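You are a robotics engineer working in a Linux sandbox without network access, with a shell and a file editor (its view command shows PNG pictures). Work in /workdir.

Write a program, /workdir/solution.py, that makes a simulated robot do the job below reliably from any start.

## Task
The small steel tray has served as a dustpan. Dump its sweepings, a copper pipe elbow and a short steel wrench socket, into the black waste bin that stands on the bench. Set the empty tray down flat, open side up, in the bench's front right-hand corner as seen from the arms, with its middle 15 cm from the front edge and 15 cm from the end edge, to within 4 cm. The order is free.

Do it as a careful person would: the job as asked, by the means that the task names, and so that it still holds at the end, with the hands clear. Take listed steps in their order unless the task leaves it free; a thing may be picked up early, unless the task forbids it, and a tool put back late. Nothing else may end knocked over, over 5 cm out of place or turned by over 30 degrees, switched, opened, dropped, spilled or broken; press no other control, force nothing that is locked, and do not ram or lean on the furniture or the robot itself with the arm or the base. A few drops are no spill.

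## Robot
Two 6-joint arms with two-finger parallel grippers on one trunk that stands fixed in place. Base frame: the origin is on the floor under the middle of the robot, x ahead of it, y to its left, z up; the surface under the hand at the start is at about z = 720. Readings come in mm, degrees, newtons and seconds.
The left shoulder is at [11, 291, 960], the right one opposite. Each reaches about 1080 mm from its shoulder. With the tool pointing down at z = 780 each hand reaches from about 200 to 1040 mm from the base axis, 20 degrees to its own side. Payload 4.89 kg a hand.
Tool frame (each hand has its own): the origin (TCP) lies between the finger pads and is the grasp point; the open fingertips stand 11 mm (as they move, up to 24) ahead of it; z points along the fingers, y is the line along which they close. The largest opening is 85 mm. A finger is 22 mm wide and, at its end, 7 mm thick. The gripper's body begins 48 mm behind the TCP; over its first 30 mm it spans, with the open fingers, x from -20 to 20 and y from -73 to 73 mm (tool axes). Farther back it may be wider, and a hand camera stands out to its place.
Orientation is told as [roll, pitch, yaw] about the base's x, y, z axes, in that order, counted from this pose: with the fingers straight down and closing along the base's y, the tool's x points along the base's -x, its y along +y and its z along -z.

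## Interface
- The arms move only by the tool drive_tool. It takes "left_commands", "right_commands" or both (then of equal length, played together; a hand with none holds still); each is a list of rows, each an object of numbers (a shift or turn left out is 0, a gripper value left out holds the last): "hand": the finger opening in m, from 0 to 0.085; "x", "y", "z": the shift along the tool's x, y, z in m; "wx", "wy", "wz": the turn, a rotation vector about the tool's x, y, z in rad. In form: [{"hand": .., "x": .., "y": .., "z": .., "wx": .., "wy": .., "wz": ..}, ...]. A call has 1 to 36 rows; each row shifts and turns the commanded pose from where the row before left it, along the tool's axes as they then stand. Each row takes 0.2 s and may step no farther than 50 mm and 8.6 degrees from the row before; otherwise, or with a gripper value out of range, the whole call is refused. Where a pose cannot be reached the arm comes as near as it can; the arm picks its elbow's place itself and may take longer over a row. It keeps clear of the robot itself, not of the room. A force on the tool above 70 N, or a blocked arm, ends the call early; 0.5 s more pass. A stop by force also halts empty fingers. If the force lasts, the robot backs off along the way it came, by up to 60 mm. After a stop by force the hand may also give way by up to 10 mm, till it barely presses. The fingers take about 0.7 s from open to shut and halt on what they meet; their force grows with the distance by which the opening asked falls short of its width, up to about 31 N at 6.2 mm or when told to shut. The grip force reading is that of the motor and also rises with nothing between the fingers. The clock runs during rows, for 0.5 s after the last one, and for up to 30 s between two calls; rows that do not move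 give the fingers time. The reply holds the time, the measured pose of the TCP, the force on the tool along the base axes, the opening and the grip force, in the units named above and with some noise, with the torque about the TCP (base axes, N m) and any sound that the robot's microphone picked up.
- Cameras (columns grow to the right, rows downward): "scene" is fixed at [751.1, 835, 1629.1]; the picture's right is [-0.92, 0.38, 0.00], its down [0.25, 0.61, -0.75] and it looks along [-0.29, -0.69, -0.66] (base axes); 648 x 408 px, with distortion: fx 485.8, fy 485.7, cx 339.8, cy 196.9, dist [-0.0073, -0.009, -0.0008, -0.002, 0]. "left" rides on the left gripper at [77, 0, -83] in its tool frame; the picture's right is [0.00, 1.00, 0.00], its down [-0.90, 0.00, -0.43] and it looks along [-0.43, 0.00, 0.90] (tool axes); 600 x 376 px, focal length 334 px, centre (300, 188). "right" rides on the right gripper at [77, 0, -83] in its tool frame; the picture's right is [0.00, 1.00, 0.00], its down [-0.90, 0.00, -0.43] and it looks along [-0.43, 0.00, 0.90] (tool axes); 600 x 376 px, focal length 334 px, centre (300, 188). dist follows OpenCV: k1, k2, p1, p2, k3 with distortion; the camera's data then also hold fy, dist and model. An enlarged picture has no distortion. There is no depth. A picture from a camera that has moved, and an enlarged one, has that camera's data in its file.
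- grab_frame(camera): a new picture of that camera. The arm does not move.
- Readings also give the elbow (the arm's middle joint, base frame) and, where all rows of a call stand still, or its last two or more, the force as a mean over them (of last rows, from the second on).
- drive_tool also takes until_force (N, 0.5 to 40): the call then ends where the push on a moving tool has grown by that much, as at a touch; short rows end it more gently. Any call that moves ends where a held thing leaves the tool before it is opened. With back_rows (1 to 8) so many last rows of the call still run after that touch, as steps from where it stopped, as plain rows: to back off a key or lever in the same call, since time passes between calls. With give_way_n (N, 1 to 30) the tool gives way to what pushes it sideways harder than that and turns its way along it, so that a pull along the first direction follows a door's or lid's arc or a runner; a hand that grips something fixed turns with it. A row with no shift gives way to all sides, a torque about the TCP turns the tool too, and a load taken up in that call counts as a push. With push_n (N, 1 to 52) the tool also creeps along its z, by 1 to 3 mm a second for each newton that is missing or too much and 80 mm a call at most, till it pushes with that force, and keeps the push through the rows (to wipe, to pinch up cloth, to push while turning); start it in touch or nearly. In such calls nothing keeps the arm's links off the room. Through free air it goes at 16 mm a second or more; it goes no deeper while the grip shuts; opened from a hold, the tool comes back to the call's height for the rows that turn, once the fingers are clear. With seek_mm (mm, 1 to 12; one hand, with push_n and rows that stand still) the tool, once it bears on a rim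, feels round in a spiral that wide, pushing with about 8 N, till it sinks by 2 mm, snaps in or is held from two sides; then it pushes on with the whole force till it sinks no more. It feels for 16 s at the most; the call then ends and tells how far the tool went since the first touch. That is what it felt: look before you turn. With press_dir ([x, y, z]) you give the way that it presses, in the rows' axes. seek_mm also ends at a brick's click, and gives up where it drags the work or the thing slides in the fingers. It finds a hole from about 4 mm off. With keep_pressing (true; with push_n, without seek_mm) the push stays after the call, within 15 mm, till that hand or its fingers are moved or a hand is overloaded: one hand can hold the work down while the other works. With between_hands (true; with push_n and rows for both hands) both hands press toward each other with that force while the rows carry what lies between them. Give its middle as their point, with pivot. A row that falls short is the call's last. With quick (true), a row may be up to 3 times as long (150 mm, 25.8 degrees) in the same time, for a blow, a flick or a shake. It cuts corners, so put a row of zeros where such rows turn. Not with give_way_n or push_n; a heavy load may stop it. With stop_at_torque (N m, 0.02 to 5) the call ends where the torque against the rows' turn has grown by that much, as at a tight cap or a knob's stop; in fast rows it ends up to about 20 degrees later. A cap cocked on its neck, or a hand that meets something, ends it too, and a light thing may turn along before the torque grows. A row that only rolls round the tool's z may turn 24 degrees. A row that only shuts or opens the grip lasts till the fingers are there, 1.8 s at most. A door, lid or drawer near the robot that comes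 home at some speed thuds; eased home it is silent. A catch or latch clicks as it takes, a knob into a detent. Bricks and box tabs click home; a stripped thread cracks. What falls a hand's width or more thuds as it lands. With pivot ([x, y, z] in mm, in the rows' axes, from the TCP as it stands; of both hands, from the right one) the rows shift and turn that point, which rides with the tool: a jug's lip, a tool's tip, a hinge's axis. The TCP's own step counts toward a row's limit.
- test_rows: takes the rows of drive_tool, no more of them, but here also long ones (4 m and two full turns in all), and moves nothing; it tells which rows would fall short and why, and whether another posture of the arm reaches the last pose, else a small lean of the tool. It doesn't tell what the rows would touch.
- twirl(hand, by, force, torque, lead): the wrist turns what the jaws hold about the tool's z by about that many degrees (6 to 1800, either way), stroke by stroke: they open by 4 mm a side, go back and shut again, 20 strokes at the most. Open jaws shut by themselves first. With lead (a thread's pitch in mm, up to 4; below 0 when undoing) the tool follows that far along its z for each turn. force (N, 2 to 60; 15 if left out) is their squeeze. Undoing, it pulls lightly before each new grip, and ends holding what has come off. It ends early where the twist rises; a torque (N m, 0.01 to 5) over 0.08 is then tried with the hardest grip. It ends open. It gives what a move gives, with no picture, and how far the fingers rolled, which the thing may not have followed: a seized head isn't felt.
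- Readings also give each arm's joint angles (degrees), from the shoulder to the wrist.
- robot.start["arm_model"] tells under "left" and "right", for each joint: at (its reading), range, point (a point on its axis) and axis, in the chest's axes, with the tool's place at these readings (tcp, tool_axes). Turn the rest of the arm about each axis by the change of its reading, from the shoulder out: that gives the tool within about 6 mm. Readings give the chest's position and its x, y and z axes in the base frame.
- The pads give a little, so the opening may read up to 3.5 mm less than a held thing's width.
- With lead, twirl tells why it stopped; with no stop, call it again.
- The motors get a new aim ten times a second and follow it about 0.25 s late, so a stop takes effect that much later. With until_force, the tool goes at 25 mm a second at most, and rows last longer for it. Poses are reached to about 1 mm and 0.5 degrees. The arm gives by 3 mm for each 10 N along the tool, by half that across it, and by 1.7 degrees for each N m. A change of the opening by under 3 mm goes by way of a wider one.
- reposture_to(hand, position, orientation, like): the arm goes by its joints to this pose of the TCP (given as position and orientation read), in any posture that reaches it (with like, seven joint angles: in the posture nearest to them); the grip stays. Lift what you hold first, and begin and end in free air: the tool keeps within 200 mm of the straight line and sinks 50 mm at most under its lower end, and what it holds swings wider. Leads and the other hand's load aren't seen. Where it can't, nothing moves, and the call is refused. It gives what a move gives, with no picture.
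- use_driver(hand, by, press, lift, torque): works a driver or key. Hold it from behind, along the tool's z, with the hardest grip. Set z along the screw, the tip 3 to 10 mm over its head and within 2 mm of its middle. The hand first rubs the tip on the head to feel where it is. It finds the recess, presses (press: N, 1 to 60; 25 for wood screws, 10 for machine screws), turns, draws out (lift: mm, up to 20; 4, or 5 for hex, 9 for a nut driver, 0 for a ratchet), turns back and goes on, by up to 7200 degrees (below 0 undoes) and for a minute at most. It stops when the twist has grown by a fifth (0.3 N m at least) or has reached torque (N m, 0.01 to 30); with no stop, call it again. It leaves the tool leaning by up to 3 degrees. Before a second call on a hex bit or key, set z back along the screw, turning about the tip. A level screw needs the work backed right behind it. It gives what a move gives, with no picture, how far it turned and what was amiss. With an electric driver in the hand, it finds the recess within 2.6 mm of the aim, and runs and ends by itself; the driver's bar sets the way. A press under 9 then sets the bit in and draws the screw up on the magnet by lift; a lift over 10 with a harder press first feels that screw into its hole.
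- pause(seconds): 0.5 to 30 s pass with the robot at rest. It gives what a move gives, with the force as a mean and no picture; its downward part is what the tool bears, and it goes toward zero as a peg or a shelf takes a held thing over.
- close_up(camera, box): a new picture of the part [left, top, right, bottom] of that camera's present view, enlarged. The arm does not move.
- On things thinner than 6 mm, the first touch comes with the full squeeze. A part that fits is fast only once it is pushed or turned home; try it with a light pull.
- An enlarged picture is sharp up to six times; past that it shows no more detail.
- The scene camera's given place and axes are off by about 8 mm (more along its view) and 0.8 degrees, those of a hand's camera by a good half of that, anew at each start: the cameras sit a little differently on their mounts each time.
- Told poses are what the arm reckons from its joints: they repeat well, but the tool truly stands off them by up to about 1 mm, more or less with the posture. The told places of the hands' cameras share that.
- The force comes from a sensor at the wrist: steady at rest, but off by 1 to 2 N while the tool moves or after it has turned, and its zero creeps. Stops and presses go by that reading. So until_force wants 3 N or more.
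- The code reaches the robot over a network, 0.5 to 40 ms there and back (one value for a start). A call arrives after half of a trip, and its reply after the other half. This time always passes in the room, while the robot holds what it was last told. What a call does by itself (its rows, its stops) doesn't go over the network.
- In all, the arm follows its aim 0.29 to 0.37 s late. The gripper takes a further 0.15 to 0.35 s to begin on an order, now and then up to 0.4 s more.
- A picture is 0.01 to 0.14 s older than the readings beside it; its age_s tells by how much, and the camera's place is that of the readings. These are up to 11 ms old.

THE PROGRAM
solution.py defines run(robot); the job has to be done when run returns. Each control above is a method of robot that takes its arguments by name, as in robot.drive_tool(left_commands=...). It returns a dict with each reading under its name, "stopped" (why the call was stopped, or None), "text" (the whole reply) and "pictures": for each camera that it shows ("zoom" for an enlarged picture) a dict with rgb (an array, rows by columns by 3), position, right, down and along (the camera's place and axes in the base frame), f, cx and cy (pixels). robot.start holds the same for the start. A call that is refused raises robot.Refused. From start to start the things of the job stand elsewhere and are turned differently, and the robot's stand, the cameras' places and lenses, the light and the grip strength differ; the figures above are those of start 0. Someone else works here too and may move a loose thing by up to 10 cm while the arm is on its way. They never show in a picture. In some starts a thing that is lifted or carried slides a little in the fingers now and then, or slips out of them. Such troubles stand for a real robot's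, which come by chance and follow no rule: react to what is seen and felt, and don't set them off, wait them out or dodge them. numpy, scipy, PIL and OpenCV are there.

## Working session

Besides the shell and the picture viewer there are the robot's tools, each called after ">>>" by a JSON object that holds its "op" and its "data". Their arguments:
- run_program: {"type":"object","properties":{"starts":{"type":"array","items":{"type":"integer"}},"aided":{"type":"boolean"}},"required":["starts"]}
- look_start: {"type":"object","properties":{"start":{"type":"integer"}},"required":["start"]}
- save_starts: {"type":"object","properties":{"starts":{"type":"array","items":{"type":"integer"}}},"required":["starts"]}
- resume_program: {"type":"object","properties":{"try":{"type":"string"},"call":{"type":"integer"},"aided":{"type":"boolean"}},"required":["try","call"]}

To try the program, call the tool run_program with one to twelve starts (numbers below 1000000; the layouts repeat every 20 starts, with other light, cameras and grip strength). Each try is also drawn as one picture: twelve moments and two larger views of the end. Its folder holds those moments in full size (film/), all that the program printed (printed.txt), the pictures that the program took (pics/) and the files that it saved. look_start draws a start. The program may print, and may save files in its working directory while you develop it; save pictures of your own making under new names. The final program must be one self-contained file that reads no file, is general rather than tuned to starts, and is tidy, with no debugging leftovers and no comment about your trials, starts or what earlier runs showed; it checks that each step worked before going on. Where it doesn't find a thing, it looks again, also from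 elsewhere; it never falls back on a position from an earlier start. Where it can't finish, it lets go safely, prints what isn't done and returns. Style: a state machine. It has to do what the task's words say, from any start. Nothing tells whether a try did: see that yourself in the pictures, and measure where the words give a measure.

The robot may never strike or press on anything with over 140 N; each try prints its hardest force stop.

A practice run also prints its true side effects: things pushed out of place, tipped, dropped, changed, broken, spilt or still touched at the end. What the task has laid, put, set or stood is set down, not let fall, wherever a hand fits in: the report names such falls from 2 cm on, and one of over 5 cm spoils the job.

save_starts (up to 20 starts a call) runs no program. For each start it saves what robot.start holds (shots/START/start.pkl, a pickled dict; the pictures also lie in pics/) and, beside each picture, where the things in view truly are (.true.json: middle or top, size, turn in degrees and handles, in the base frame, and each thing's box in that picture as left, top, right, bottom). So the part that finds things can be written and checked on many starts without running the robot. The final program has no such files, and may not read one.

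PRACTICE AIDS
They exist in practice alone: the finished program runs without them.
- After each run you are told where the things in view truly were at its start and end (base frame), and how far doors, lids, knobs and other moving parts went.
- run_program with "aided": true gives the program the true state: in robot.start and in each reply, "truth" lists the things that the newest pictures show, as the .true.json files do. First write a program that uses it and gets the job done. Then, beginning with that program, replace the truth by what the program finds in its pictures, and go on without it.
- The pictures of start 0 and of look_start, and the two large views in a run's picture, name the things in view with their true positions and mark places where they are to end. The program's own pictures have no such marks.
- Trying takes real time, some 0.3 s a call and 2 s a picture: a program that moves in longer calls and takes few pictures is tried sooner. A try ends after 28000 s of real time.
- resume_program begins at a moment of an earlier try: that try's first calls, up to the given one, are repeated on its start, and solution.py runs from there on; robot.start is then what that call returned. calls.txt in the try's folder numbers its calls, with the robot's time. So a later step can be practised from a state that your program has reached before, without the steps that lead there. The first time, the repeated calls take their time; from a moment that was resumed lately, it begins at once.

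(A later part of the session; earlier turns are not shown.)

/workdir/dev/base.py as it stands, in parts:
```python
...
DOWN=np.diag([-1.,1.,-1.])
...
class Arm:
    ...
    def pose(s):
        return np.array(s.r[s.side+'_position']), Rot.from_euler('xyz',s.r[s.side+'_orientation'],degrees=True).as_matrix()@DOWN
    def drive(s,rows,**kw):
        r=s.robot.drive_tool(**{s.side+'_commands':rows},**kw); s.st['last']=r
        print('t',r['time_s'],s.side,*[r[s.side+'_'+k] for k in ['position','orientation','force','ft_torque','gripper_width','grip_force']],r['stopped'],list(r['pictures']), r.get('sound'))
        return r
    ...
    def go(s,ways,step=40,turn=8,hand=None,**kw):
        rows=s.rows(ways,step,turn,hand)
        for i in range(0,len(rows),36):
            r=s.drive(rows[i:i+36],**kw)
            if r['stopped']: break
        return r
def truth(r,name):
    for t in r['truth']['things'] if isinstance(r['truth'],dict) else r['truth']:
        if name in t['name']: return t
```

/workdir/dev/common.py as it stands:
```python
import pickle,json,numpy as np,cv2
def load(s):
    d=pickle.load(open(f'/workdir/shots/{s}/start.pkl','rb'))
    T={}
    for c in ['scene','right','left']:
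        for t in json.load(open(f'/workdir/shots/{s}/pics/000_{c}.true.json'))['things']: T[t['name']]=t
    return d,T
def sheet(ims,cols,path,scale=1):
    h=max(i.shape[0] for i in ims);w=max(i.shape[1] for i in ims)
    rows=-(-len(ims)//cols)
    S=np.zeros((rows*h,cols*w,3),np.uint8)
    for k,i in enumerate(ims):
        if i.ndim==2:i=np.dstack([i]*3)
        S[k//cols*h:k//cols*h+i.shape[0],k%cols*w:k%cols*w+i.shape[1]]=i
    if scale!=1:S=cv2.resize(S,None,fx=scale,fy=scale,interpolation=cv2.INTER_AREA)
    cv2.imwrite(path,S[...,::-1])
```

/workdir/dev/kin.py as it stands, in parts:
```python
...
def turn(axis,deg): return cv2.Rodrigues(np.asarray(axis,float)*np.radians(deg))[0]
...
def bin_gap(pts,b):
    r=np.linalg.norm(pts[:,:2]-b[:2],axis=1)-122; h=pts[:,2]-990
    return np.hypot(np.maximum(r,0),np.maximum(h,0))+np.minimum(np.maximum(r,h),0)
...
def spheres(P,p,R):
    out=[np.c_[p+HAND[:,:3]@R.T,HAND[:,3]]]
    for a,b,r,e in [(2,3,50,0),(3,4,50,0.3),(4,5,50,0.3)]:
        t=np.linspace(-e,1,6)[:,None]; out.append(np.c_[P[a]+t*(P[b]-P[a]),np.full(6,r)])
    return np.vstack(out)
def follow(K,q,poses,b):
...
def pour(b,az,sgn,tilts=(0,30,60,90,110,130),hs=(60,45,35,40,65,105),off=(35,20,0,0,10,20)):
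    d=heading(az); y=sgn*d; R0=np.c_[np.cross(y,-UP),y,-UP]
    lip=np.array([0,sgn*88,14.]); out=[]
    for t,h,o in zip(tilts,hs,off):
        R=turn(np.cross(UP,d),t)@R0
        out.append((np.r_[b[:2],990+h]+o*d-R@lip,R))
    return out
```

```bash
cd /workdir/dev; cat > t2.py <<'E'
from common import *; from kin import *
np.set_printoptions(suppress=True,precision=0,linewidth=200)
d,T=load(0); b=np.array(T['waste bin']['centre'])
K=Kin(d,'left'); p0=np.array(d['left_position'])
for az in (180,220):
  W=pour(b,az,-1)
  q,g,m=follow(K,K.at,[(p0,DOWN),W[0]],b)
  for a,c in zip(W,W[1:]):
    q,g,m=follow(K,q,[a,c],b); P=K.fk(q)[0]; S=spheres(P,*c); print(q,round(g),round(m),c[0],bin_gap(S,b)-S[:,3])
E
python3 t2.py
```

```text
[ -15.    2.  108.  139.   83. -103.] 63 56 [ 669.  411. 1091.] [ 77.  91. 140. 110. 148. 186. 225. 259. 290. 148. 529. 460. 394. 332. 275. 228. 238. 229. 222. 218. 215. 214. 234. 217. 204. 194. 184. 174.]
[ -19.   -0.  128.  187.   73. -100.] 86 36 [ 652.  411. 1108.] [ 96.  99. 145.  93. 125. 148. 171. 194. 221. 131. 540. 465. 390. 317. 245. 176. 196. 179. 164. 152. 143. 137. 155. 139. 128. 125. 130. 139.]
[-25.  14. 140. 245.  66. -90.] 65 24 [ 606.  411. 1118.] [108.  96. 126.  66.  80.  90. 110. 133. 161.  94. 463. 392. 323. 259. 202. 160. 187. 163. 141. 120. 102.  87. 114.  90.  73.  65.  68.  82.]
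[-27.  27. 140. 279.  65. -80.] 50 -6 [ 567.  411. 1133.] [125. 102. 117.  60.  63.  72.  93. 118. 147.  83. 393. 327. 265. 213. 175. 159. 189. 163. 138. 115.  94.  76.  94.  78.  62.  50.  51.  65.]
[-26.  35. 133. 301.  70. -73.] 33 -28 [ 533.  411. 1153.] [147. 115. 117.  67.  57.  59.  76.  99. 127.  82. 345. 279. 218. 170. 141. 132. 163. 136. 109.  85.  62.  42.  48.  42.  37.  33.  36.  54.]
[ -9.   4. 105. 135. 105. -63.] 63 59 [ 658.  443. 1091.] [ 77.  91. 140. 110. 148. 186. 225. 259. 290. 148. 517. 448. 382. 320. 266. 222. 227. 222. 220. 218. 218. 218. 239. 221. 207. 196. 185. 174.]
[ -1.   6. 120. 180. 123. -68.] 86 44 [ 644.  431. 1108.] [ 96.  99. 145.  93. 125. 148. 171. 194. 221. 131. 504. 427. 350. 274. 199. 126. 129. 127. 126. 128. 133. 140. 159. 142. 132. 128. 131. 139.]
[  6.  24. 124. 238. 136. -90.] 13 34 [ 609.  402. 1118.] [108.  96. 126.  66.  80.  90. 110. 133. 161.  94. 399. 321. 244. 167.  91.  21.  13.  19.  30.  46.  65.  87. 114.  90.  73.  65.  69.  83.]
[   9.   34.  119.  272.  135. -111.] -28 1 [ 579.  377. 1133.] [125. 102. 117.  60.  63.  72.  93. 118. 147.  83. 331. 254. 177. 102.  32. -12. -28. -14.   5.  27.  53.  80. 100.  82.  65.  53.  53.  64.]
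[   8.   40.  113.  295.  125. -125.] -61 -22 [ 553.  355. 1153.] [147. 115. 117.  67.  57.  59.  76.  99. 127.  82. 290. 213. 136.  60. -10. -43. -61. -46. -25.  -0.  27.  56.  68.  57.  48.  39.  40.  53.]
```

```bash
cd /workdir; cat dev/base.py dev/kin.py > solution.py; cat >> solution.py <<'E'
def tool(az,pitch,roll=0):
    return turn(UP,az)@turn([0,1,0],-pitch)@DOWN@turn(UP,roll)
def run(robot):
    st={'last':robot.start}
    Rr=Arm(robot,'right',st); L=Arm(robot,'left',st)
    def snap(cam,tag=''):
        r=robot.grab_frame(camera=cam)
        print('   TRUTH',tag,[(t['name'][-5:],t['centre'],t['yaw'],t['tilt']) for t in r['truth'] if t['name'] in('screw tray','socket','copper elbow','waste bin')])
        return r
    def heard(r):
        for k in r:
            if not k.startswith(('left','right','chest')) and k not in('stopped','text','time_s','truth','pictures'): print('   KEY',k,r[k])
    c=np.array(truth(robot.start,'tray')['centre']); b=np.array(truth(robot.start,'bin')['centre'])
    top=truth(robot.start,'bench')['top']; goal=np.array([top[0]-475+150,top[1]-605+150,728])
    L.go([([420,700,1350],tool(-45,40))],step=48)
    Rr.go([(c+[0,-30,170],DOWN)],step=48,hand=16)
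    r=snap('right','over'); c=np.array(truth(r,'tray')['centre']); yaw=(truth(r,'tray')['yaw']+180)%180-90
    A=Rr; lam=35
    R=tool(yaw,lam); 
    tip=c+turn(UP,yaw)@[-4,-44,0]; tip[2]=724+11*np.sin(np.radians(lam))
    g=tip-24*R[:,2]
    A.go([(g+[0,0,40],R)])
    r=snap('right','pre'); 
    c2=np.array(truth(r,'tray')['centre']); g+=c2-c; c=c2
    A.go([(g+[0,0,40],R),(g+[0,0,18],R)])
    A.go([(g-[0,0,6],R)],step=3,until_force=4)
    p,_=A.pose(); print('touch',p-g)
    g=np.r_[g[:2],p[2]+1.5]
    A.go([(g,R)]); A.drive([{'hand':0.0}])
    r=snap('right','shut')
    off=R.T@(np.array(truth(r,'tray')['centre'])-g)
    def chk(r,tag):
        heard(r); snap('right',tag)
        if r['stopped']:
            print(r['text']); heard(robot.pause(seconds=2)); snap('scene','lost'); snap('right','lost'); return True
    if chk(A.go([(g+[0,0,10],R),(g+[0,0,35],R),(np.r_[g[:2],1070],R)],step=30),'lifted'): return
    r=snap('left','bin'); b=np.array(truth(r,'bin')['centre'])
    v=b[:2]-[60,-420]; D=np.linalg.norm(v); az=np.degrees(np.arctan2(v[1],v[0])-np.arcsin(150/D)); v/=D
    def W(t):
        Q=tool(az,lam+(100-lam)*t,-150*t)
        return np.r_[b[:2]-v*max(0,D-985-min(60,150*t)),1065+20*t]-Q@off,Q
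    if chk(A.go([W(0)],step=30,turn=5),'over bin'): return
    for t in (0.4,0.55,0.7,0.85,1):
        if chk(A.go([W(t-0.1),W(t)],step=30,turn=7),f'pour {t}'): return
    snap('scene'); snap('left')
    if chk(A.go([W(t) for t in (.8,.6,.4,.2,0)],step=30,turn=8),'level'): return
    R=tool(0,lam); g=goal-R@off
    if chk(A.go([(np.r_[(g[:2]+W(0)[0][:2])/2-[0,50],1070],R),(g+[0,0,60],R),(g+[0,0,15],R)],step=35,turn=6),'goal'): return
    A.go([(g-[0,0,8],R)],step=3,until_force=4)
    A.drive([{'hand':0.016}])
    A.go([(g+[0,0,40],R),(goal+[0,0,170],DOWN)]); snap('right','end')
    L.go([(np.r_[b[:2]+[77,0],1130],DOWN)]); snap('left','in bin')
E
```

```text
(no output)
```

>>> {"op": "run_program", "data": {"starts": [0,1,3,4,5,6,7,8,9,10,16,17], "aided": true}}

```text
start 0: the program ran to its end; ended at 50 s after 37 calls; force stops 0; side effects: none; picture: runs/003_start0/film.png
truly, at the start (base frame, mm): copper elbow middle [684.0, -70.0, 736.0], turned -90.0 degrees; waste bin middle [620.0, 411.0, 855.0], turned -18.0 degrees; socket middle [632.0, -70.0, 738.0], turned -90.0 degrees; screw tray middle [660.0, -70.0, 728.0], turned -90.0 degrees; plank bench top top [990.0, 90.0, 720.0], turned -90.0 degrees
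truly, at the end (base frame, mm): copper elbow middle [655.0, 364.0, 736.0], turned -111.0 degrees; waste bin middle [620.0, 411.0, 855.0], turned -18.0 degrees; screw tray middle [667.0, -365.0, 728.0], turned -90.0 degrees; plank bench top top [990.0, 90.0, 720.0], turned -90.0 degrees; sealed battery No. 2 middle [860.0, -280.0, 770.0], turned -93.0 degrees; measuring jug middle [930.0, -430.0, 792.0], turned 70.0 degrees; sealed battery No. 1 middle [880.0, -100.0, 770.0], turned -86.0 degrees; sponge middle [1010.0, -260.0, 736.0]; red array lead middle [840.0, 307.0, 723.0]; P+ fork lug middle [875.0, 445.0, 724.0], turned 114.0 degrees
56.0, 733.0], -56.0, 90), (' tray', [628.0, 412.0, 1078.0], 107.0, 95)]
t 27.9 right [580.9, 406.7, 1117.0] [-90.1, 37.3, 137.6] [3.9, -4.1, -6.6] [0.58, -0.55, 0.92] 2.8 25.7 None [] None
   KEY heard thud
   TRUTH pour 0.85 [('elbow', [651.0, 358.0, 745.0], -104.0, 30), ('e bin', [620.0, 411.0, 855.0], -18.0, 0), ('ocket', [568.0, 458.0, 733.0], -58.0, 90), (' tray', [627.0, 413.0, 1084.0], 137.0, 117)]
t 29.7 right [570.7, 410.8, 1102.1] [-109.8, 58.4, 120.1] [3.9, -4.5, -6.7] [0.49, -0.63, 0.95] 3.1 26.1 None [] None
   TRUTH pour 1 [('elbow', [655.0, 364.0, 736.0], -111.0, 0), ('e bin', [620.0, 411.0, 855.0], -18.0, 0), ('ocket', [568.0, 458.0, 733.0], -58.0, 90), (' tray', [626.0, 411.0, 1089.0], 143.0, 138)]
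   TRUTH  [('elbow', [655.0, 364.0, 736.0], -111.0, 0), ('e bin', [620.0, 411.0, 855.0], -18.0, 0), ('ocket', [568.0, 458.0, 733.0], -58.0, 90), (' tray', [626.0, 411.0, 1089.0], 143.0, 138)]
   TRUTH  [('elbow', [655.0, 364.0, 736.0], -111.0, 0), ('e bin', [620.0, 411.0, 855.0], -18.0, 0), (' tray', [626.0, 411.0, 1089.0], 143.0, 138)]
t 35.5 right [630.0, 354.9, 1088.7] [-0.4, -35.1, 47.6] [0.3, -0.9, -2.0] [0.12, -0.09, 0.07] 3.1 26.2 None [] None
   TRUTH level [('elbow', [655.0, 364.0, 736.0], -111.0, 0), ('e bin', [620.0, 411.0, 855.0], -18.0, 0), (' tray', [610.0, 396.0, 1056.0], -42.0, 13)]
t 41.8 right [647.9, -408.1, 767.7] [0.1, -35.0, 0.1] [-0.1, -0.2, 0.0] [0.0, -0.04, -0.01] 2.8 26.2 None [] None
   TRUTH goal [('elbow', [655.0, 364.0, 736.0], -111.0, 0), ('e bin', [620.0, 411.0, 855.0], -18.0, 0), (' tray', [666.0, -365.0, 736.0], -90.0, 9)]
t 43.5 right [648.1, -407.9, 756.8] [0.1, -35.0, 0.1] [-0.2, 0.0, 1.0] [0.02, -0.08, 0.04] 2.8 25.7 stopped in row 6 (right hand): the force on the tool changed by as much as was asked; the commanded pose now lies on the row's line, as far along as the tool got [] None
t 44.8 right [648.1, -407.9, 756.8] [0.1, -35.0, 0.1] [-0.3, 0.3, 0.1] [-0.03, -0.04, -0.01] 16.0 0.0 None [] None
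t 46.7 right [665.8, -364.5, 898.0] [-0.2, 0.2, -0.2] [-0.7, 1.3, 1.2] [-0.2, -0.1, 0.01] 16.0 0.1 None [] None
   TRUTH end [('elbow', [655.0, 364.0, 736.0], -111.0, 0), ('e bin', [620.0, 411.0, 855.0], -18.0, 0), (' tray', [667.0, -365.0, 728.0], -90.0, 0)]
t 49.8 left [697.2, 410.2, 1130.4] [0.0, 0.2, -0.1] [0.7, 0.4, 0.8] [-0.09, 0.11, 0.01] 85.1 0.0 None [] None
   TRUTH in bin [('elbow', [655.0, 364.0, 736.0], -111.0, 0), ('e bin', [620.0, 411.0, 855.0], -18.0, 0), (' tray', [667.0, -365.0, 728.0], -90.0, 0)]

start 1: the program ran to its end; ended at 49 s after 37 calls; force stops 0; side effects: none; picture: runs/003_start1/film.png
truly, at the start (base frame, mm): copper elbow middle [734.0, -20.0, 736.0], turned -90.0 degrees; waste bin middle [684.0, 309.0, 855.0], turned -113.0 degrees; socket middle [682.0, -20.0, 738.0], turned -90.0 degrees; screw tray middle [710.0, -20.0, 728.0], turned -90.0 degrees; plank bench top top [1040.0, 140.0, 720.0], turned -90.0 degrees
truly, at the end (base frame, mm): copper elbow middle [639.0, 291.0, 737.0], turned 11.0 degrees; waste bin middle [684.0, 308.0, 855.0], turned -113.0 degrees; socket middle [690.0, 245.0, 732.0], turned -35.0 degrees; screw tray middle [716.0, -314.0, 728.0], turned -90.0 degrees; plank bench top top [1040.0, 140.0, 720.0], turned -90.0 degrees; sealed battery No. 2 middle [910.0, -230.0, 770.0], turned -93.0 degrees; measuring jug middle [980.0, -380.0, 792.0], turned 70.0 degrees; sealed battery No. 1 middle [930.0, -50.0, 770.0], turned -86.0 degrees; sponge middle [1060.0, -210.0, 736.0]; red array lead middle [890.0, 357.0, 723.0]
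d
   TRUTH pour 0.7 [('elbow', [675.0, 325.0, 1053.0], 98.0, 91), ('e bin', [684.0, 309.0, 855.0], -113.0, 0), ('ocket', [680.0, 242.0, 732.0], -46.0, 90), (' tray', [685.0, 309.0, 1078.0], 100.0, 91)]
t 26.8 right [645.7, 309.2, 1117.2] [-90.1, 37.5, 130.2] [-0.3, -0.9, -0.5] [-0.02, 0.18, 0.24] 2.7 17.5 None [] None
   KEY heard thud
   TRUTH pour 0.85 [('elbow', [639.0, 291.0, 737.0], 11.0, 9), ('e bin', [684.0, 308.0, 855.0], -113.0, 0), ('ocket', [690.0, 245.0, 732.0], -35.0, 90), (' tray', [685.0, 309.0, 1082.0], 130.0, 111)]
t 28.5 right [634.7, 316.3, 1100.9] [-109.6, 58.6, 113.6] [-0.7, -0.3, -1.5] [0.04, 0.1, 0.2] 3.1 17.6 None [] None
   TRUTH pour 1 [('elbow', [639.0, 291.0, 737.0], 11.0, 9), ('e bin', [684.0, 308.0, 855.0], -113.0, 0), ('ocket', [690.0, 245.0, 732.0], -35.0, 90), (' tray', [684.0, 310.0, 1084.0], 136.0, 129)]
   TRUTH  [('elbow', [639.0, 291.0, 737.0], 11.0, 9), ('e bin', [684.0, 308.0, 855.0], -113.0, 0), ('ocket', [690.0, 245.0, 732.0], -35.0, 90), (' tray', [684.0, 310.0, 1084.0], 136.0, 129)]
   TRUTH  [('e bin', [684.0, 308.0, 855.0], -113.0, 0), (' tray', [684.0, 310.0, 1084.0], 136.0, 129)]
t 34.2 right [698.3, 263.9, 1089.1] [-0.2, -35.0, 40.5] [0.2, 0.0, -0.1] [-0.01, 0.13, 0.02] 3.1 17.8 None [] None
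   TRUTH level [('e bin', [684.0, 308.0, 855.0], -113.0, 0), (' tray', [684.0, 309.0, 1065.0], -50.0, 1)]
t 39.7 right [697.5, -356.9, 764.7] [-0.1, -34.6, 0.1] [0.3, -0.5, -0.9] [0.04, 0.03, 0.05] 3.1 17.3 None [] None
   TRUTH goal [('e bin', [684.0, 308.0, 855.0], -113.0, 0), (' tray', [716.0, -314.0, 740.0], -90.0, 1)]
t 41.8 right [697.8, -357.0, 752.1] [0.4, -35.1, -0.2] [0.0, 0.1, 0.0] [-0.01, -0.12, -0.01] 2.7 17.0 stopped in row 8 (right hand): the force on the tool changed by as much as was asked; the commanded pose now lies on the row's line, as far along as the tool got [] None
t 43.0 right [697.8, -357.0, 752.1] [0.4, -35.0, -0.2] [-0.2, -0.2, -0.4] [0.03, -0.04, 0.01] 16.0 0.0 None [] None
t 44.9 right [714.1, -315.9, 898.1] [-0.1, -0.2, 0.0] [-0.2, 1.3, -1.8] [-0.21, -0.03, 0.01] 16.0 0.0 None [] None
   TRUTH end [('e bin', [684.0, 308.0, 855.0], -113.0, 0), (' tray', [716.0, -314.0, 728.0], -90.0, 0)]
t 48.6 left [761.1, 308.2, 1129.4] [0.3, -0.2, -0.1] [-0.5, 0.3, -0.3] [-0.07, -0.07, 0.0] 85.3 0.0 None [] None
   TRUTH in bin [('elbow', [639.0, 291.0, 737.0], 11.0, 9), ('e bin', [684.0, 308.0, 855.0], -113.0, 0), ('ocket', [690.0, 245.0, 732.0], -35.0, 90), (' tray', [716.0, -314.0, 728.0], -90.0, 0)]

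start 3: the program ran to its end; ended at 48 s after 37 calls; force stops 0; side effects: none; picture: runs/003_start3/film.png
truly, at the start (base frame, mm): copper elbow middle [684.0, 30.0, 736.0], turned -90.0 degrees; waste bin middle [633.0, 330.0, 855.0], turned -155.0 degrees; socket middle [632.0, 30.0, 738.0], turned -90.0 degrees; screw tray middle [660.0, 30.0, 728.0], turned -90.0 degrees; plank bench top top [990.0, 190.0, 720.0], turned -90.0 degrees
truly, at the end (base frame, mm): copper elbow middle [649.0, 269.0, 737.0], turned 66.0 degrees; waste bin middle [632.0, 329.0, 855.0], turned -155.0 degrees; socket middle [659.0, 249.0, 732.0], turned 98.0 degrees; screw tray middle [665.0, -265.0, 728.0], turned -90.0 degrees; plank bench top top [990.0, 190.0, 720.0], turned -90.0 degrees; sealed battery No. 2 middle [860.0, -180.0, 770.0], turned -93.0 degrees; measuring jug middle [930.0, -330.0, 792.0], turned 70.0 degrees; sealed battery No. 1 middle [880.0, 0.0, 770.0], turned -86.0 degrees; sponge middle [1010.0, -160.0, 736.0]; red array lead middle [840.0, 407.0, 723.0]
 TRUTH pour 0.7 [('elbow', [623.0, 344.0, 1053.0], 101.0, 91), ('e bin', [633.0, 330.0, 855.0], -155.0, 0), ('ocket', [659.0, 251.0, 732.0], 92.0, 90), (' tray', [634.0, 329.0, 1078.0], 103.0, 91)]
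t 26.0 right [594.6, 327.7, 1115.1] [-90.2, 37.7, 133.1] [3.9, -0.6, 2.3] [-0.28, 0.42, 0.39] 2.7 18.4 None [] None
   KEY heard thud
   TRUTH pour 0.85 [('elbow', [648.0, 270.0, 741.0], 62.0, 153), ('e bin', [632.0, 329.0, 855.0], -155.0, 0), ('ocket', [659.0, 249.0, 732.0], 98.0, 90), (' tray', [634.0, 328.0, 1080.0], 133.0, 111)]
t 27.6 right [584.4, 332.8, 1101.8] [-109.6, 58.2, 116.6] [5.0, -0.7, 3.0] [-0.39, 0.36, 0.51] 3.1 17.9 None [] None
   TRUTH pour 1 [('elbow', [649.0, 269.0, 737.0], 66.0, 173), ('e bin', [632.0, 329.0, 855.0], -155.0, 0), ('ocket', [659.0, 249.0, 732.0], 98.0, 90), (' tray', [634.0, 328.0, 1084.0], 139.0, 129)]
   TRUTH  [('elbow', [649.0, 269.0, 737.0], 66.0, 173), ('e bin', [632.0, 329.0, 855.0], -155.0, 0), ('ocket', [659.0, 249.0, 732.0], 98.0, 90), (' tray', [634.0, 328.0, 1084.0], 139.0, 129)]
   TRUTH  [('e bin', [632.0, 329.0, 855.0], -155.0, 0), (' tray', [634.0, 327.0, 1084.0], 139.0, 129)]
t 33.6 right [649.9, 287.9, 1088.1] [-0.3, -34.6, 43.9] [-0.5, 1.1, -0.7] [-0.12, -0.03, -0.09] 3.1 17.9 None [] None
   TRUTH level [('e bin', [632.0, 329.0, 855.0], -155.0, 0), (' tray', [633.0, 331.0, 1064.0], -46.0, 1)]
t 38.8 right [647.7, -306.8, 765.5] [0.2, -35.2, -0.1] [0.4, 0.1, -0.9] [-0.06, 0.05, -0.03] 3.1 18.8 None [] None
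   TRUTH goal [('e bin', [632.0, 329.0, 855.0], -155.0, 0), (' tray', [666.0, -264.0, 742.0], -90.0, 1)]
t 40.9 right [647.2, -307.2, 750.8] [0.3, -35.3, -0.2] [0.2, -0.1, 0.4] [0.01, -0.01, 0.02] 2.7 17.8 stopped in row 8 (right hand): the force on the tool changed by as much as was asked; the commanded pose now lies on the row's line, as far along as the tool got [] None
t 42.1 right [647.2, -307.2, 750.9] [0.2, -34.8, -0.1] [-0.2, -0.7, 0.0] [0.08, -0.03, 0.04] 16.0 0.0 None [] None
t 44.3 right [664.6, -263.9, 898.4] [-0.1, -0.1, 0.1] [0.0, 0.1, 0.3] [-0.03, -0.03, -0.01] 16.0 0.0 None [] None
   TRUTH end [('e bin', [632.0, 329.0, 855.0], -155.0, 0), (' tray', [665.0, -265.0, 728.0], -90.0, 0)]
t 47.7 left [709.6, 329.5, 1130.3] [0.0, 0.0, 0.1] [-0.2, 0.2, -0.4] [-0.03, -0.02, -0.01] 85.3 0.1 None [] None
   TRUTH in bin [('elbow', [649.0, 269.0, 737.0], 66.0, 173), ('e bin', [632.0, 329.0, 855.0], -155.0, 0), ('ocket', [659.0, 249.0, 732.0], 98.0, 90), (' tray', [665.0, -265.0, 728.0], -90.0, 0)]

start 4: the program ran to its end; ended at 42 s after 34 calls; force stops 0; side effects: none; picture: runs/003_start4/film.png
truly, at the start (base frame, mm): copper elbow middle [684.0, -70.0, 736.0], turned -90.0 degrees; waste bin middle [619.0, 389.0, 855.0], turned 21.0 degrees; socket middle [632.0, -70.0, 738.0], turned -90.0 degrees; screw tray middle [660.0, -70.0, 728.0], turned -90.0 degrees; plank bench top top [990.0, 90.0, 720.0], turned -90.0 degrees
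truly, at the end (base frame, mm): waste bin middle [619.0, 388.0, 855.0], turned 21.0 degrees; screw tray middle [662.0, -67.0, 728.0], turned -91.0 degrees; plank bench top top [990.0, 90.0, 720.0], turned -90.0 degrees; sealed battery No. 2 middle [860.0, -280.0, 770.0], turned -93.0 degrees; sealed battery No. 1 middle [880.0, -100.0, 770.0], turned -86.0 degrees; measuring jug middle [930.0, -430.0, 792.0], turned 70.0 degrees; tape measure middle [1000.0, -100.0, 753.0], turned -60.0 degrees; sponge middle [1010.0, -260.0, 736.0]
in', [619.0, 388.0, 855.0], 21.0, 0), ('ocket', [539.0, 361.0, 734.0], -174.0, 88), (' tray', [625.0, 391.0, 1088.0], 136.0, 117)]
t 29.5 right [569.7, 391.6, 1102.9] [-109.4, 58.7, 119.8] [2.2, 1.6, -1.6] [0.05, -0.03, 0.02] 3.2 29.0 None [] None
   TRUTH pour 1 [('elbow', [615.0, 358.0, 736.0], 36.0, 179), ('e bin', [619.0, 388.0, 855.0], 21.0, 0), ('ocket', [539.0, 361.0, 734.0], -173.0, 88), (' tray', [623.0, 392.0, 1090.0], 142.0, 135)]
   TRUTH  [('elbow', [615.0, 358.0, 736.0], 36.0, 179), ('e bin', [619.0, 388.0, 855.0], 21.0, 0), ('ocket', [539.0, 361.0, 734.0], -173.0, 88), (' tray', [623.0, 392.0, 1090.0], 142.0, 135)]
   TRUTH  [('e bin', [619.0, 388.0, 855.0], 21.0, 0), (' tray', [623.0, 392.0, 1090.0], 142.0, 135)]
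t 35.2 right [639.5, 345.5, 1088.3] [-0.1, -35.0, 46.8] [0.0, 2.3, -0.4] [-0.31, 0.05, -0.08] 2.8 29.3 None [] None
   TRUTH level [('e bin', [619.0, 388.0, 855.0], 21.0, 0), (' tray', [621.0, 390.0, 1060.0], -43.0, 7)]
t 39.5 right [644.8, -200.5, 975.0] [0.1, -35.0, -0.1] [0.2, 1.2, 0.2] [-0.11, 0.04, -0.09] 0.0 27.5 stopped in row 19 (right hand): the held thing left the tool; the commanded pose is now the measured one [] None
   KEY heard thud
   KEY stopped in row 19 (right hand) the held thing left the tool; the commanded pose is now the measured one
   TRUTH goal [('e bin', [619.0, 388.0, 855.0], 21.0, 0), (' tray', [662.0, -67.0, 728.0], -91.0, 0)]
time_s: 39.5
left_position: [421.0, 698.8, 1349.9]
left_orientation: [0.0, -39.9, -44.8]
left_force: [0.1, 2.2, -5.3]
left_ft_torque: [-0.59, -0.23, -0.1]
left_gripper_width: 85.3
left_grip_force: 0.1
left_joint angles: [-74.1, 0.7, 0.0, 60.6, 39.3, 55.8, -125.7]
left_elbow: [67.9, 423.0, 1384.7]
right_position: [644.8, -200.5, 975.0]
right_orientation: [0.1, -35.0, -0.1]
right_force: [0.2, 1.2, 0.2]
right_ft_torque: [-0.11, 0.04, -0.09]
right_gripper_width: 0.0
right_grip_force: 27.5
right_joint angles: [10.7, 13.5, 0.0, 117.3, 165.3, 96.1, 8.8]
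right_elbow: [156.0, -394.9, 1373.2]
right joints allow a turn about the tool's z of: [160.0, -180.0]
chest position: [0.5, -0.4, 960.3]
chest axes: [[1.0, -0.0001, -0.0005], [0.0001, 1.0, 0.0004], [0.0005, -0.0004, 1.0]]
heard: thud
stopped in row 19 (right hand): the held thing left the tool; the commanded pose is now the measured one
   TRUTH lost [('e bin', [619.0, 388.0, 855.0], 21.0, 0), (' tray', [662.0, -67.0, 728.0], -91.0, 0)]
   TRUTH lost [('e bin', [619.0, 388.0, 855.0], 21.0, 0), (' tray', [662.0, -67.0, 728.0], -91.0, 0)]

start 5: the program ran to its end; ended at 43 s after 34 calls; force stops 0; side effects: none; picture: runs/003_start5/film.png
truly, at the start (base frame, mm): copper elbow middle [734.0, 30.0, 736.0], turned -90.0 degrees; waste bin middle [716.0, 313.0, 855.0], turned 5.0 degrees; socket middle [682.0, 30.0, 738.0], turned -90.0 degrees; screw tray middle [710.0, 30.0, 728.0], turned -90.0 degrees; plank bench top top [1040.0, 190.0, 720.0], turned -90.0 degrees
truly, at the end (base frame, mm): waste bin middle [715.0, 312.0, 855.0], turned 5.0 degrees; screw tray middle [719.0, -209.0, 728.0], turned -93.0 degrees; sealed battery No. 2 middle [910.0, -180.0, 770.0], turned -93.0 degrees; measuring jug middle [980.0, -330.0, 792.0], turned 70.0 degrees; sealed battery No. 1 middle [930.0, 0.0, 770.0], turned -86.0 degrees; sponge middle [1060.0, -160.0, 736.0]
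('e bin', [715.0, 312.0, 855.0], 5.0, 0), ('ocket', [697.0, 271.0, 732.0], 1.0, 90), (' tray', [718.0, 313.0, 1082.0], 130.0, 111)]
t 28.7 right [667.1, 320.6, 1101.2] [-109.3, 58.4, 112.5] [-2.5, 1.3, 5.0] [-0.52, 0.67, -0.55] 2.9 36.3 None [] None
   TRUTH pour 1 [('elbow', [779.0, 352.0, 737.0], -100.0, 2), ('e bin', [715.0, 312.0, 855.0], 5.0, 0), ('ocket', [697.0, 271.0, 732.0], 1.0, 90), (' tray', [716.0, 312.0, 1084.0], 135.0, 129)]
   TRUTH  [('elbow', [779.0, 352.0, 737.0], -100.0, 2), ('e bin', [715.0, 312.0, 855.0], 5.0, 0), ('ocket', [697.0, 271.0, 732.0], 1.0, 90), (' tray', [716.0, 312.0, 1084.0], 135.0, 129)]
   TRUTH  [('e bin', [715.0, 312.0, 855.0], 5.0, 0), (' tray', [716.0, 312.0, 1084.0], 135.0, 129)]
t 34.8 right [730.0, 268.4, 1088.5] [-0.1, -35.0, 39.4] [-1.4, 2.4, 1.4] [-0.45, -0.01, -0.24] 2.9 36.7 None [] None
   TRUTH level [('e bin', [715.0, 312.0, 855.0], 5.0, 0), (' tray', [716.0, 313.0, 1063.0], -51.0, 3)]
t 40.1 right [699.0, -308.6, 784.1] [-0.3, -35.4, 0.4] [-0.4, 0.9, -0.4] [-0.08, -0.09, -0.09] 0.0 31.4 stopped in row 23 (right hand): the held thing left the tool; the commanded pose is now the measured one [] None
   KEY heard thud
   KEY stopped in row 23 (right hand) the held thing left the tool; the commanded pose is now the measured one
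   TRUTH goal [('e bin', [715.0, 312.0, 855.0], 5.0, 0), (' tray', [719.0, -209.0, 728.0], -93.0, 0)]
time_s: 40.1
left_position: [419.0, 700.6, 1349.7]
left_orientation: [-0.2, -40.1, -44.8]
left_force: [1.0, -0.7, 3.2]
left_ft_torque: [0.31, 0.34, -0.06]
left_gripper_width: 85.2
left_grip_force: 0.1
left_joint angles: [-74.2, 1.0, 0.0, 60.3, 38.9, 55.8, -126.1]
left_elbow: [69.0, 426.0, 1385.0]
right_position: [699.0, -308.6, 784.1]
right_orientation: [-0.3, -35.4, 0.4]
right_force: [-0.4, 0.9, -0.4]
right_ft_torque: [-0.08, -0.09, -0.09]
right_gripper_width: 0.0
right_grip_force: 31.4
right_joint angles: [-2.6, 39.4, 0.0, 119.3, 194.0, 88.5, -2.4]
right_elbow: [329.8, -425.1, 1289.0]
right joints allow a turn about the tool's z of: [170.0, -170.0]
chest position: [-0.4, 0.2, 960.1]
chest axes: [[1.0, 0.0001, 0.0004], [-0.0001, 1.0, -0.0002], [-0.0004, 0.0002, 1.0]]
heard: thud
stopped in row 23 (right hand): the held thing left the tool; the commanded pose is now the measured one
   TRUTH lost [('e bin', [715.0, 312.0, 855.0], 5.0, 0), (' tray', [719.0, -209.0, 728.0], -93.0, 0)]
   TRUTH lost [('e bin', [715.0, 312.0, 855.0], 5.0, 0), (' tray', [719.0, -209.0, 728.0], -93.0, 0)]

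start 6: the program ran to its end; ended at 49 s after 37 calls; force stops 0; side effects: none; picture: runs/003_start6/film.png
truly, at the start (base frame, mm): copper elbow middle [684.0, -20.0, 736.0], turned -90.0 degrees; waste bin middle [628.0, 385.0, 855.0], turned 147.0 degrees; socket middle [632.0, -20.0, 738.0], turned -90.0 degrees; screw tray middle [660.0, -20.0, 728.0], turned -90.0 degrees; plank bench top top [990.0, 140.0, 720.0], turned -90.0 degrees
truly, at the end (base frame, mm): copper elbow middle [679.0, 376.0, 736.0], turned 131.0 degrees; waste bin middle [628.0, 384.0, 855.0], turned 147.0 degrees; socket middle [672.0, 320.0, 732.0], turned 98.0 degrees; screw tray middle [665.0, -316.0, 728.0], turned -90.0 degrees; sealed battery No. 2 middle [860.0, -230.0, 770.0], turned -93.0 degrees; measuring jug middle [930.0, -380.0, 792.0], turned 70.0 degrees; sealed battery No. 1 middle [880.0, -50.0, 770.0], turned -86.0 degrees; red array lead middle [840.0, 357.0, 723.0]
KEY heard thud
   TRUTH pour 0.7 [('elbow', [617.0, 400.0, 1056.0], 103.0, 90), ('e bin', [628.0, 385.0, 855.0], 147.0, 0), ('ocket', [672.0, 320.0, 732.0], 99.0, 90), (' tray', [628.0, 386.0, 1081.0], 105.0, 91)]
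t 26.5 right [589.0, 381.2, 1117.4] [-90.2, 37.9, 135.9] [2.0, 0.4, -1.2] [0.0, 0.05, 0.21] 2.6 16.1 None [] None
   KEY heard thud
   TRUTH pour 0.85 [('elbow', [679.0, 379.0, 738.0], 130.0, 8), ('e bin', [628.0, 384.0, 855.0], 147.0, 0), ('ocket', [672.0, 320.0, 732.0], 98.0, 90), (' tray', [628.0, 385.0, 1083.0], 136.0, 111)]
t 28.2 right [578.3, 387.9, 1102.6] [-109.9, 58.4, 118.9] [1.8, -1.2, -0.6] [-0.08, 0.05, 0.35] 3.3 16.4 None [] None
   TRUTH pour 1 [('elbow', [679.0, 376.0, 736.0], 131.0, 0), ('e bin', [628.0, 384.0, 855.0], 147.0, 0), ('ocket', [672.0, 320.0, 732.0], 98.0, 90), (' tray', [628.0, 386.0, 1085.0], 142.0, 129)]
   TRUTH  [('elbow', [679.0, 376.0, 736.0], 131.0, 0), ('e bin', [628.0, 384.0, 855.0], 147.0, 0), ('ocket', [672.0, 320.0, 732.0], 98.0, 90), (' tray', [628.0, 386.0, 1085.0], 142.0, 129)]
   TRUTH  [('e bin', [628.0, 384.0, 855.0], 147.0, 0), (' tray', [628.0, 386.0, 1085.0], 142.0, 129)]
t 34.0 right [648.1, 341.2, 1088.4] [-0.4, -35.1, 46.4] [0.9, 0.7, -0.9] [-0.13, 0.09, 0.03] 3.3 16.6 None [] None
   TRUTH level [('e bin', [628.0, 384.0, 855.0], 147.0, 0), (' tray', [629.0, 384.0, 1065.0], -44.0, 1)]
t 39.9 right [645.3, -359.1, 765.9] [-0.1, -34.5, 0.3] [0.4, -0.7, 0.0] [0.04, 0.12, 0.04] 3.3 16.2 None [] None
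   TRUTH goal [('e bin', [628.0, 384.0, 855.0], 147.0, 0), (' tray', [663.0, -316.0, 742.0], -90.0, 1)]
t 42.0 right [647.4, -359.0, 750.9] [0.1, -35.0, -0.2] [0.2, 0.8, -1.1] [-0.11, -0.06, -0.05] 2.6 16.5 stopped in row 7 (right hand): the force on the tool changed by as much as was asked; the commanded pose now lies on the row's line, as far along as the tool got [] None
t 43.2 right [647.4, -359.0, 750.9] [0.1, -35.0, -0.2] [0.1, 0.7, -0.7] [-0.08, -0.03, -0.05] 15.8 0.0 None [] None
t 45.3 right [663.8, -314.7, 898.6] [-0.1, 0.1, -0.2] [0.7, -0.7, -1.6] [0.08, 0.06, 0.03] 15.8 0.0 None [] None
   TRUTH end [('e bin', [628.0, 384.0, 855.0], 147.0, 0), (' tray', [665.0, -316.0, 728.0], -90.0, 0)]
t 49.2 left [703.8, 386.1, 1129.7] [-0.3, 0.2, -0.1] [0.1, 0.4, 0.1] [-0.06, -0.01, -0.01] 85.1 0.0 None [] None
   TRUTH in bin [('elbow', [679.0, 376.0, 736.0], 131.0, 0), ('e bin', [628.0, 384.0, 855.0], 147.0, 0), ('ocket', [672.0, 320.0, 732.0], 98.0, 90), (' tray', [665.0, -316.0, 728.0], -90.0, 0)]

start 7: the program ran to its end; ended at 42 s after 34 calls; force stops 0; side effects: none; picture: runs/003_start7/film.png
truly, at the start (base frame, mm): copper elbow middle [634.0, 30.0, 736.0], turned -90.0 degrees; waste bin middle [565.0, 373.0, 855.0], turned 179.0 degrees; socket middle [582.0, 30.0, 738.0], turned -90.0 degrees; screw tray middle [610.0, 30.0, 728.0], turned -90.0 degrees; plank bench top top [940.0, 190.0, 720.0], turned -90.0 degrees
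truly, at the end (base frame, mm): waste bin middle [565.0, 373.0, 855.0], turned 179.0 degrees; screw tray middle [608.0, -204.0, 728.0], turned -94.0 degrees; plank bench top top [940.0, 190.0, 720.0], turned -90.0 degrees; sealed battery No. 2 middle [810.0, -180.0, 770.0], turned -93.0 degrees; measuring jug middle [880.0, -330.0, 792.0], turned 70.0 degrees; sealed battery No. 1 middle [830.0, 0.0, 770.0], turned -86.0 degrees; sponge middle [960.0, -160.0, 736.0]
 855.0], 179.0, 0), ('ocket', [565.0, 290.0, 738.0], -41.0, 180), (' tray', [569.0, 375.0, 1083.0], 140.0, 114)]
t 28.5 right [515.6, 372.4, 1102.4] [-109.4, 58.5, 121.5] [2.3, 2.6, -1.3] [0.15, -0.07, 0.17] 2.7 30.4 None [] None
   TRUTH pour 1 [('elbow', [618.0, 354.0, 737.0], -16.0, 173), ('e bin', [565.0, 373.0, 855.0], 179.0, 0), ('ocket', [565.0, 290.0, 738.0], -41.0, 180), (' tray', [569.0, 374.0, 1087.0], 144.0, 134)]
   TRUTH  [('elbow', [618.0, 354.0, 737.0], -16.0, 173), ('e bin', [565.0, 373.0, 855.0], 179.0, 0), ('ocket', [565.0, 290.0, 738.0], -41.0, 180), (' tray', [569.0, 374.0, 1087.0], 144.0, 134)]
   TRUTH  [('e bin', [565.0, 373.0, 855.0], 179.0, 0), (' tray', [569.0, 374.0, 1087.0], 144.0, 134)]
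t 34.2 right [586.2, 330.9, 1088.6] [-0.5, -35.1, 48.7] [1.2, -0.1, 0.4] [-0.04, 0.23, 0.12] 2.7 30.8 None [] None
   TRUTH level [('e bin', [565.0, 373.0, 855.0], 179.0, 0), (' tray', [566.0, 373.0, 1060.0], -42.0, 6)]
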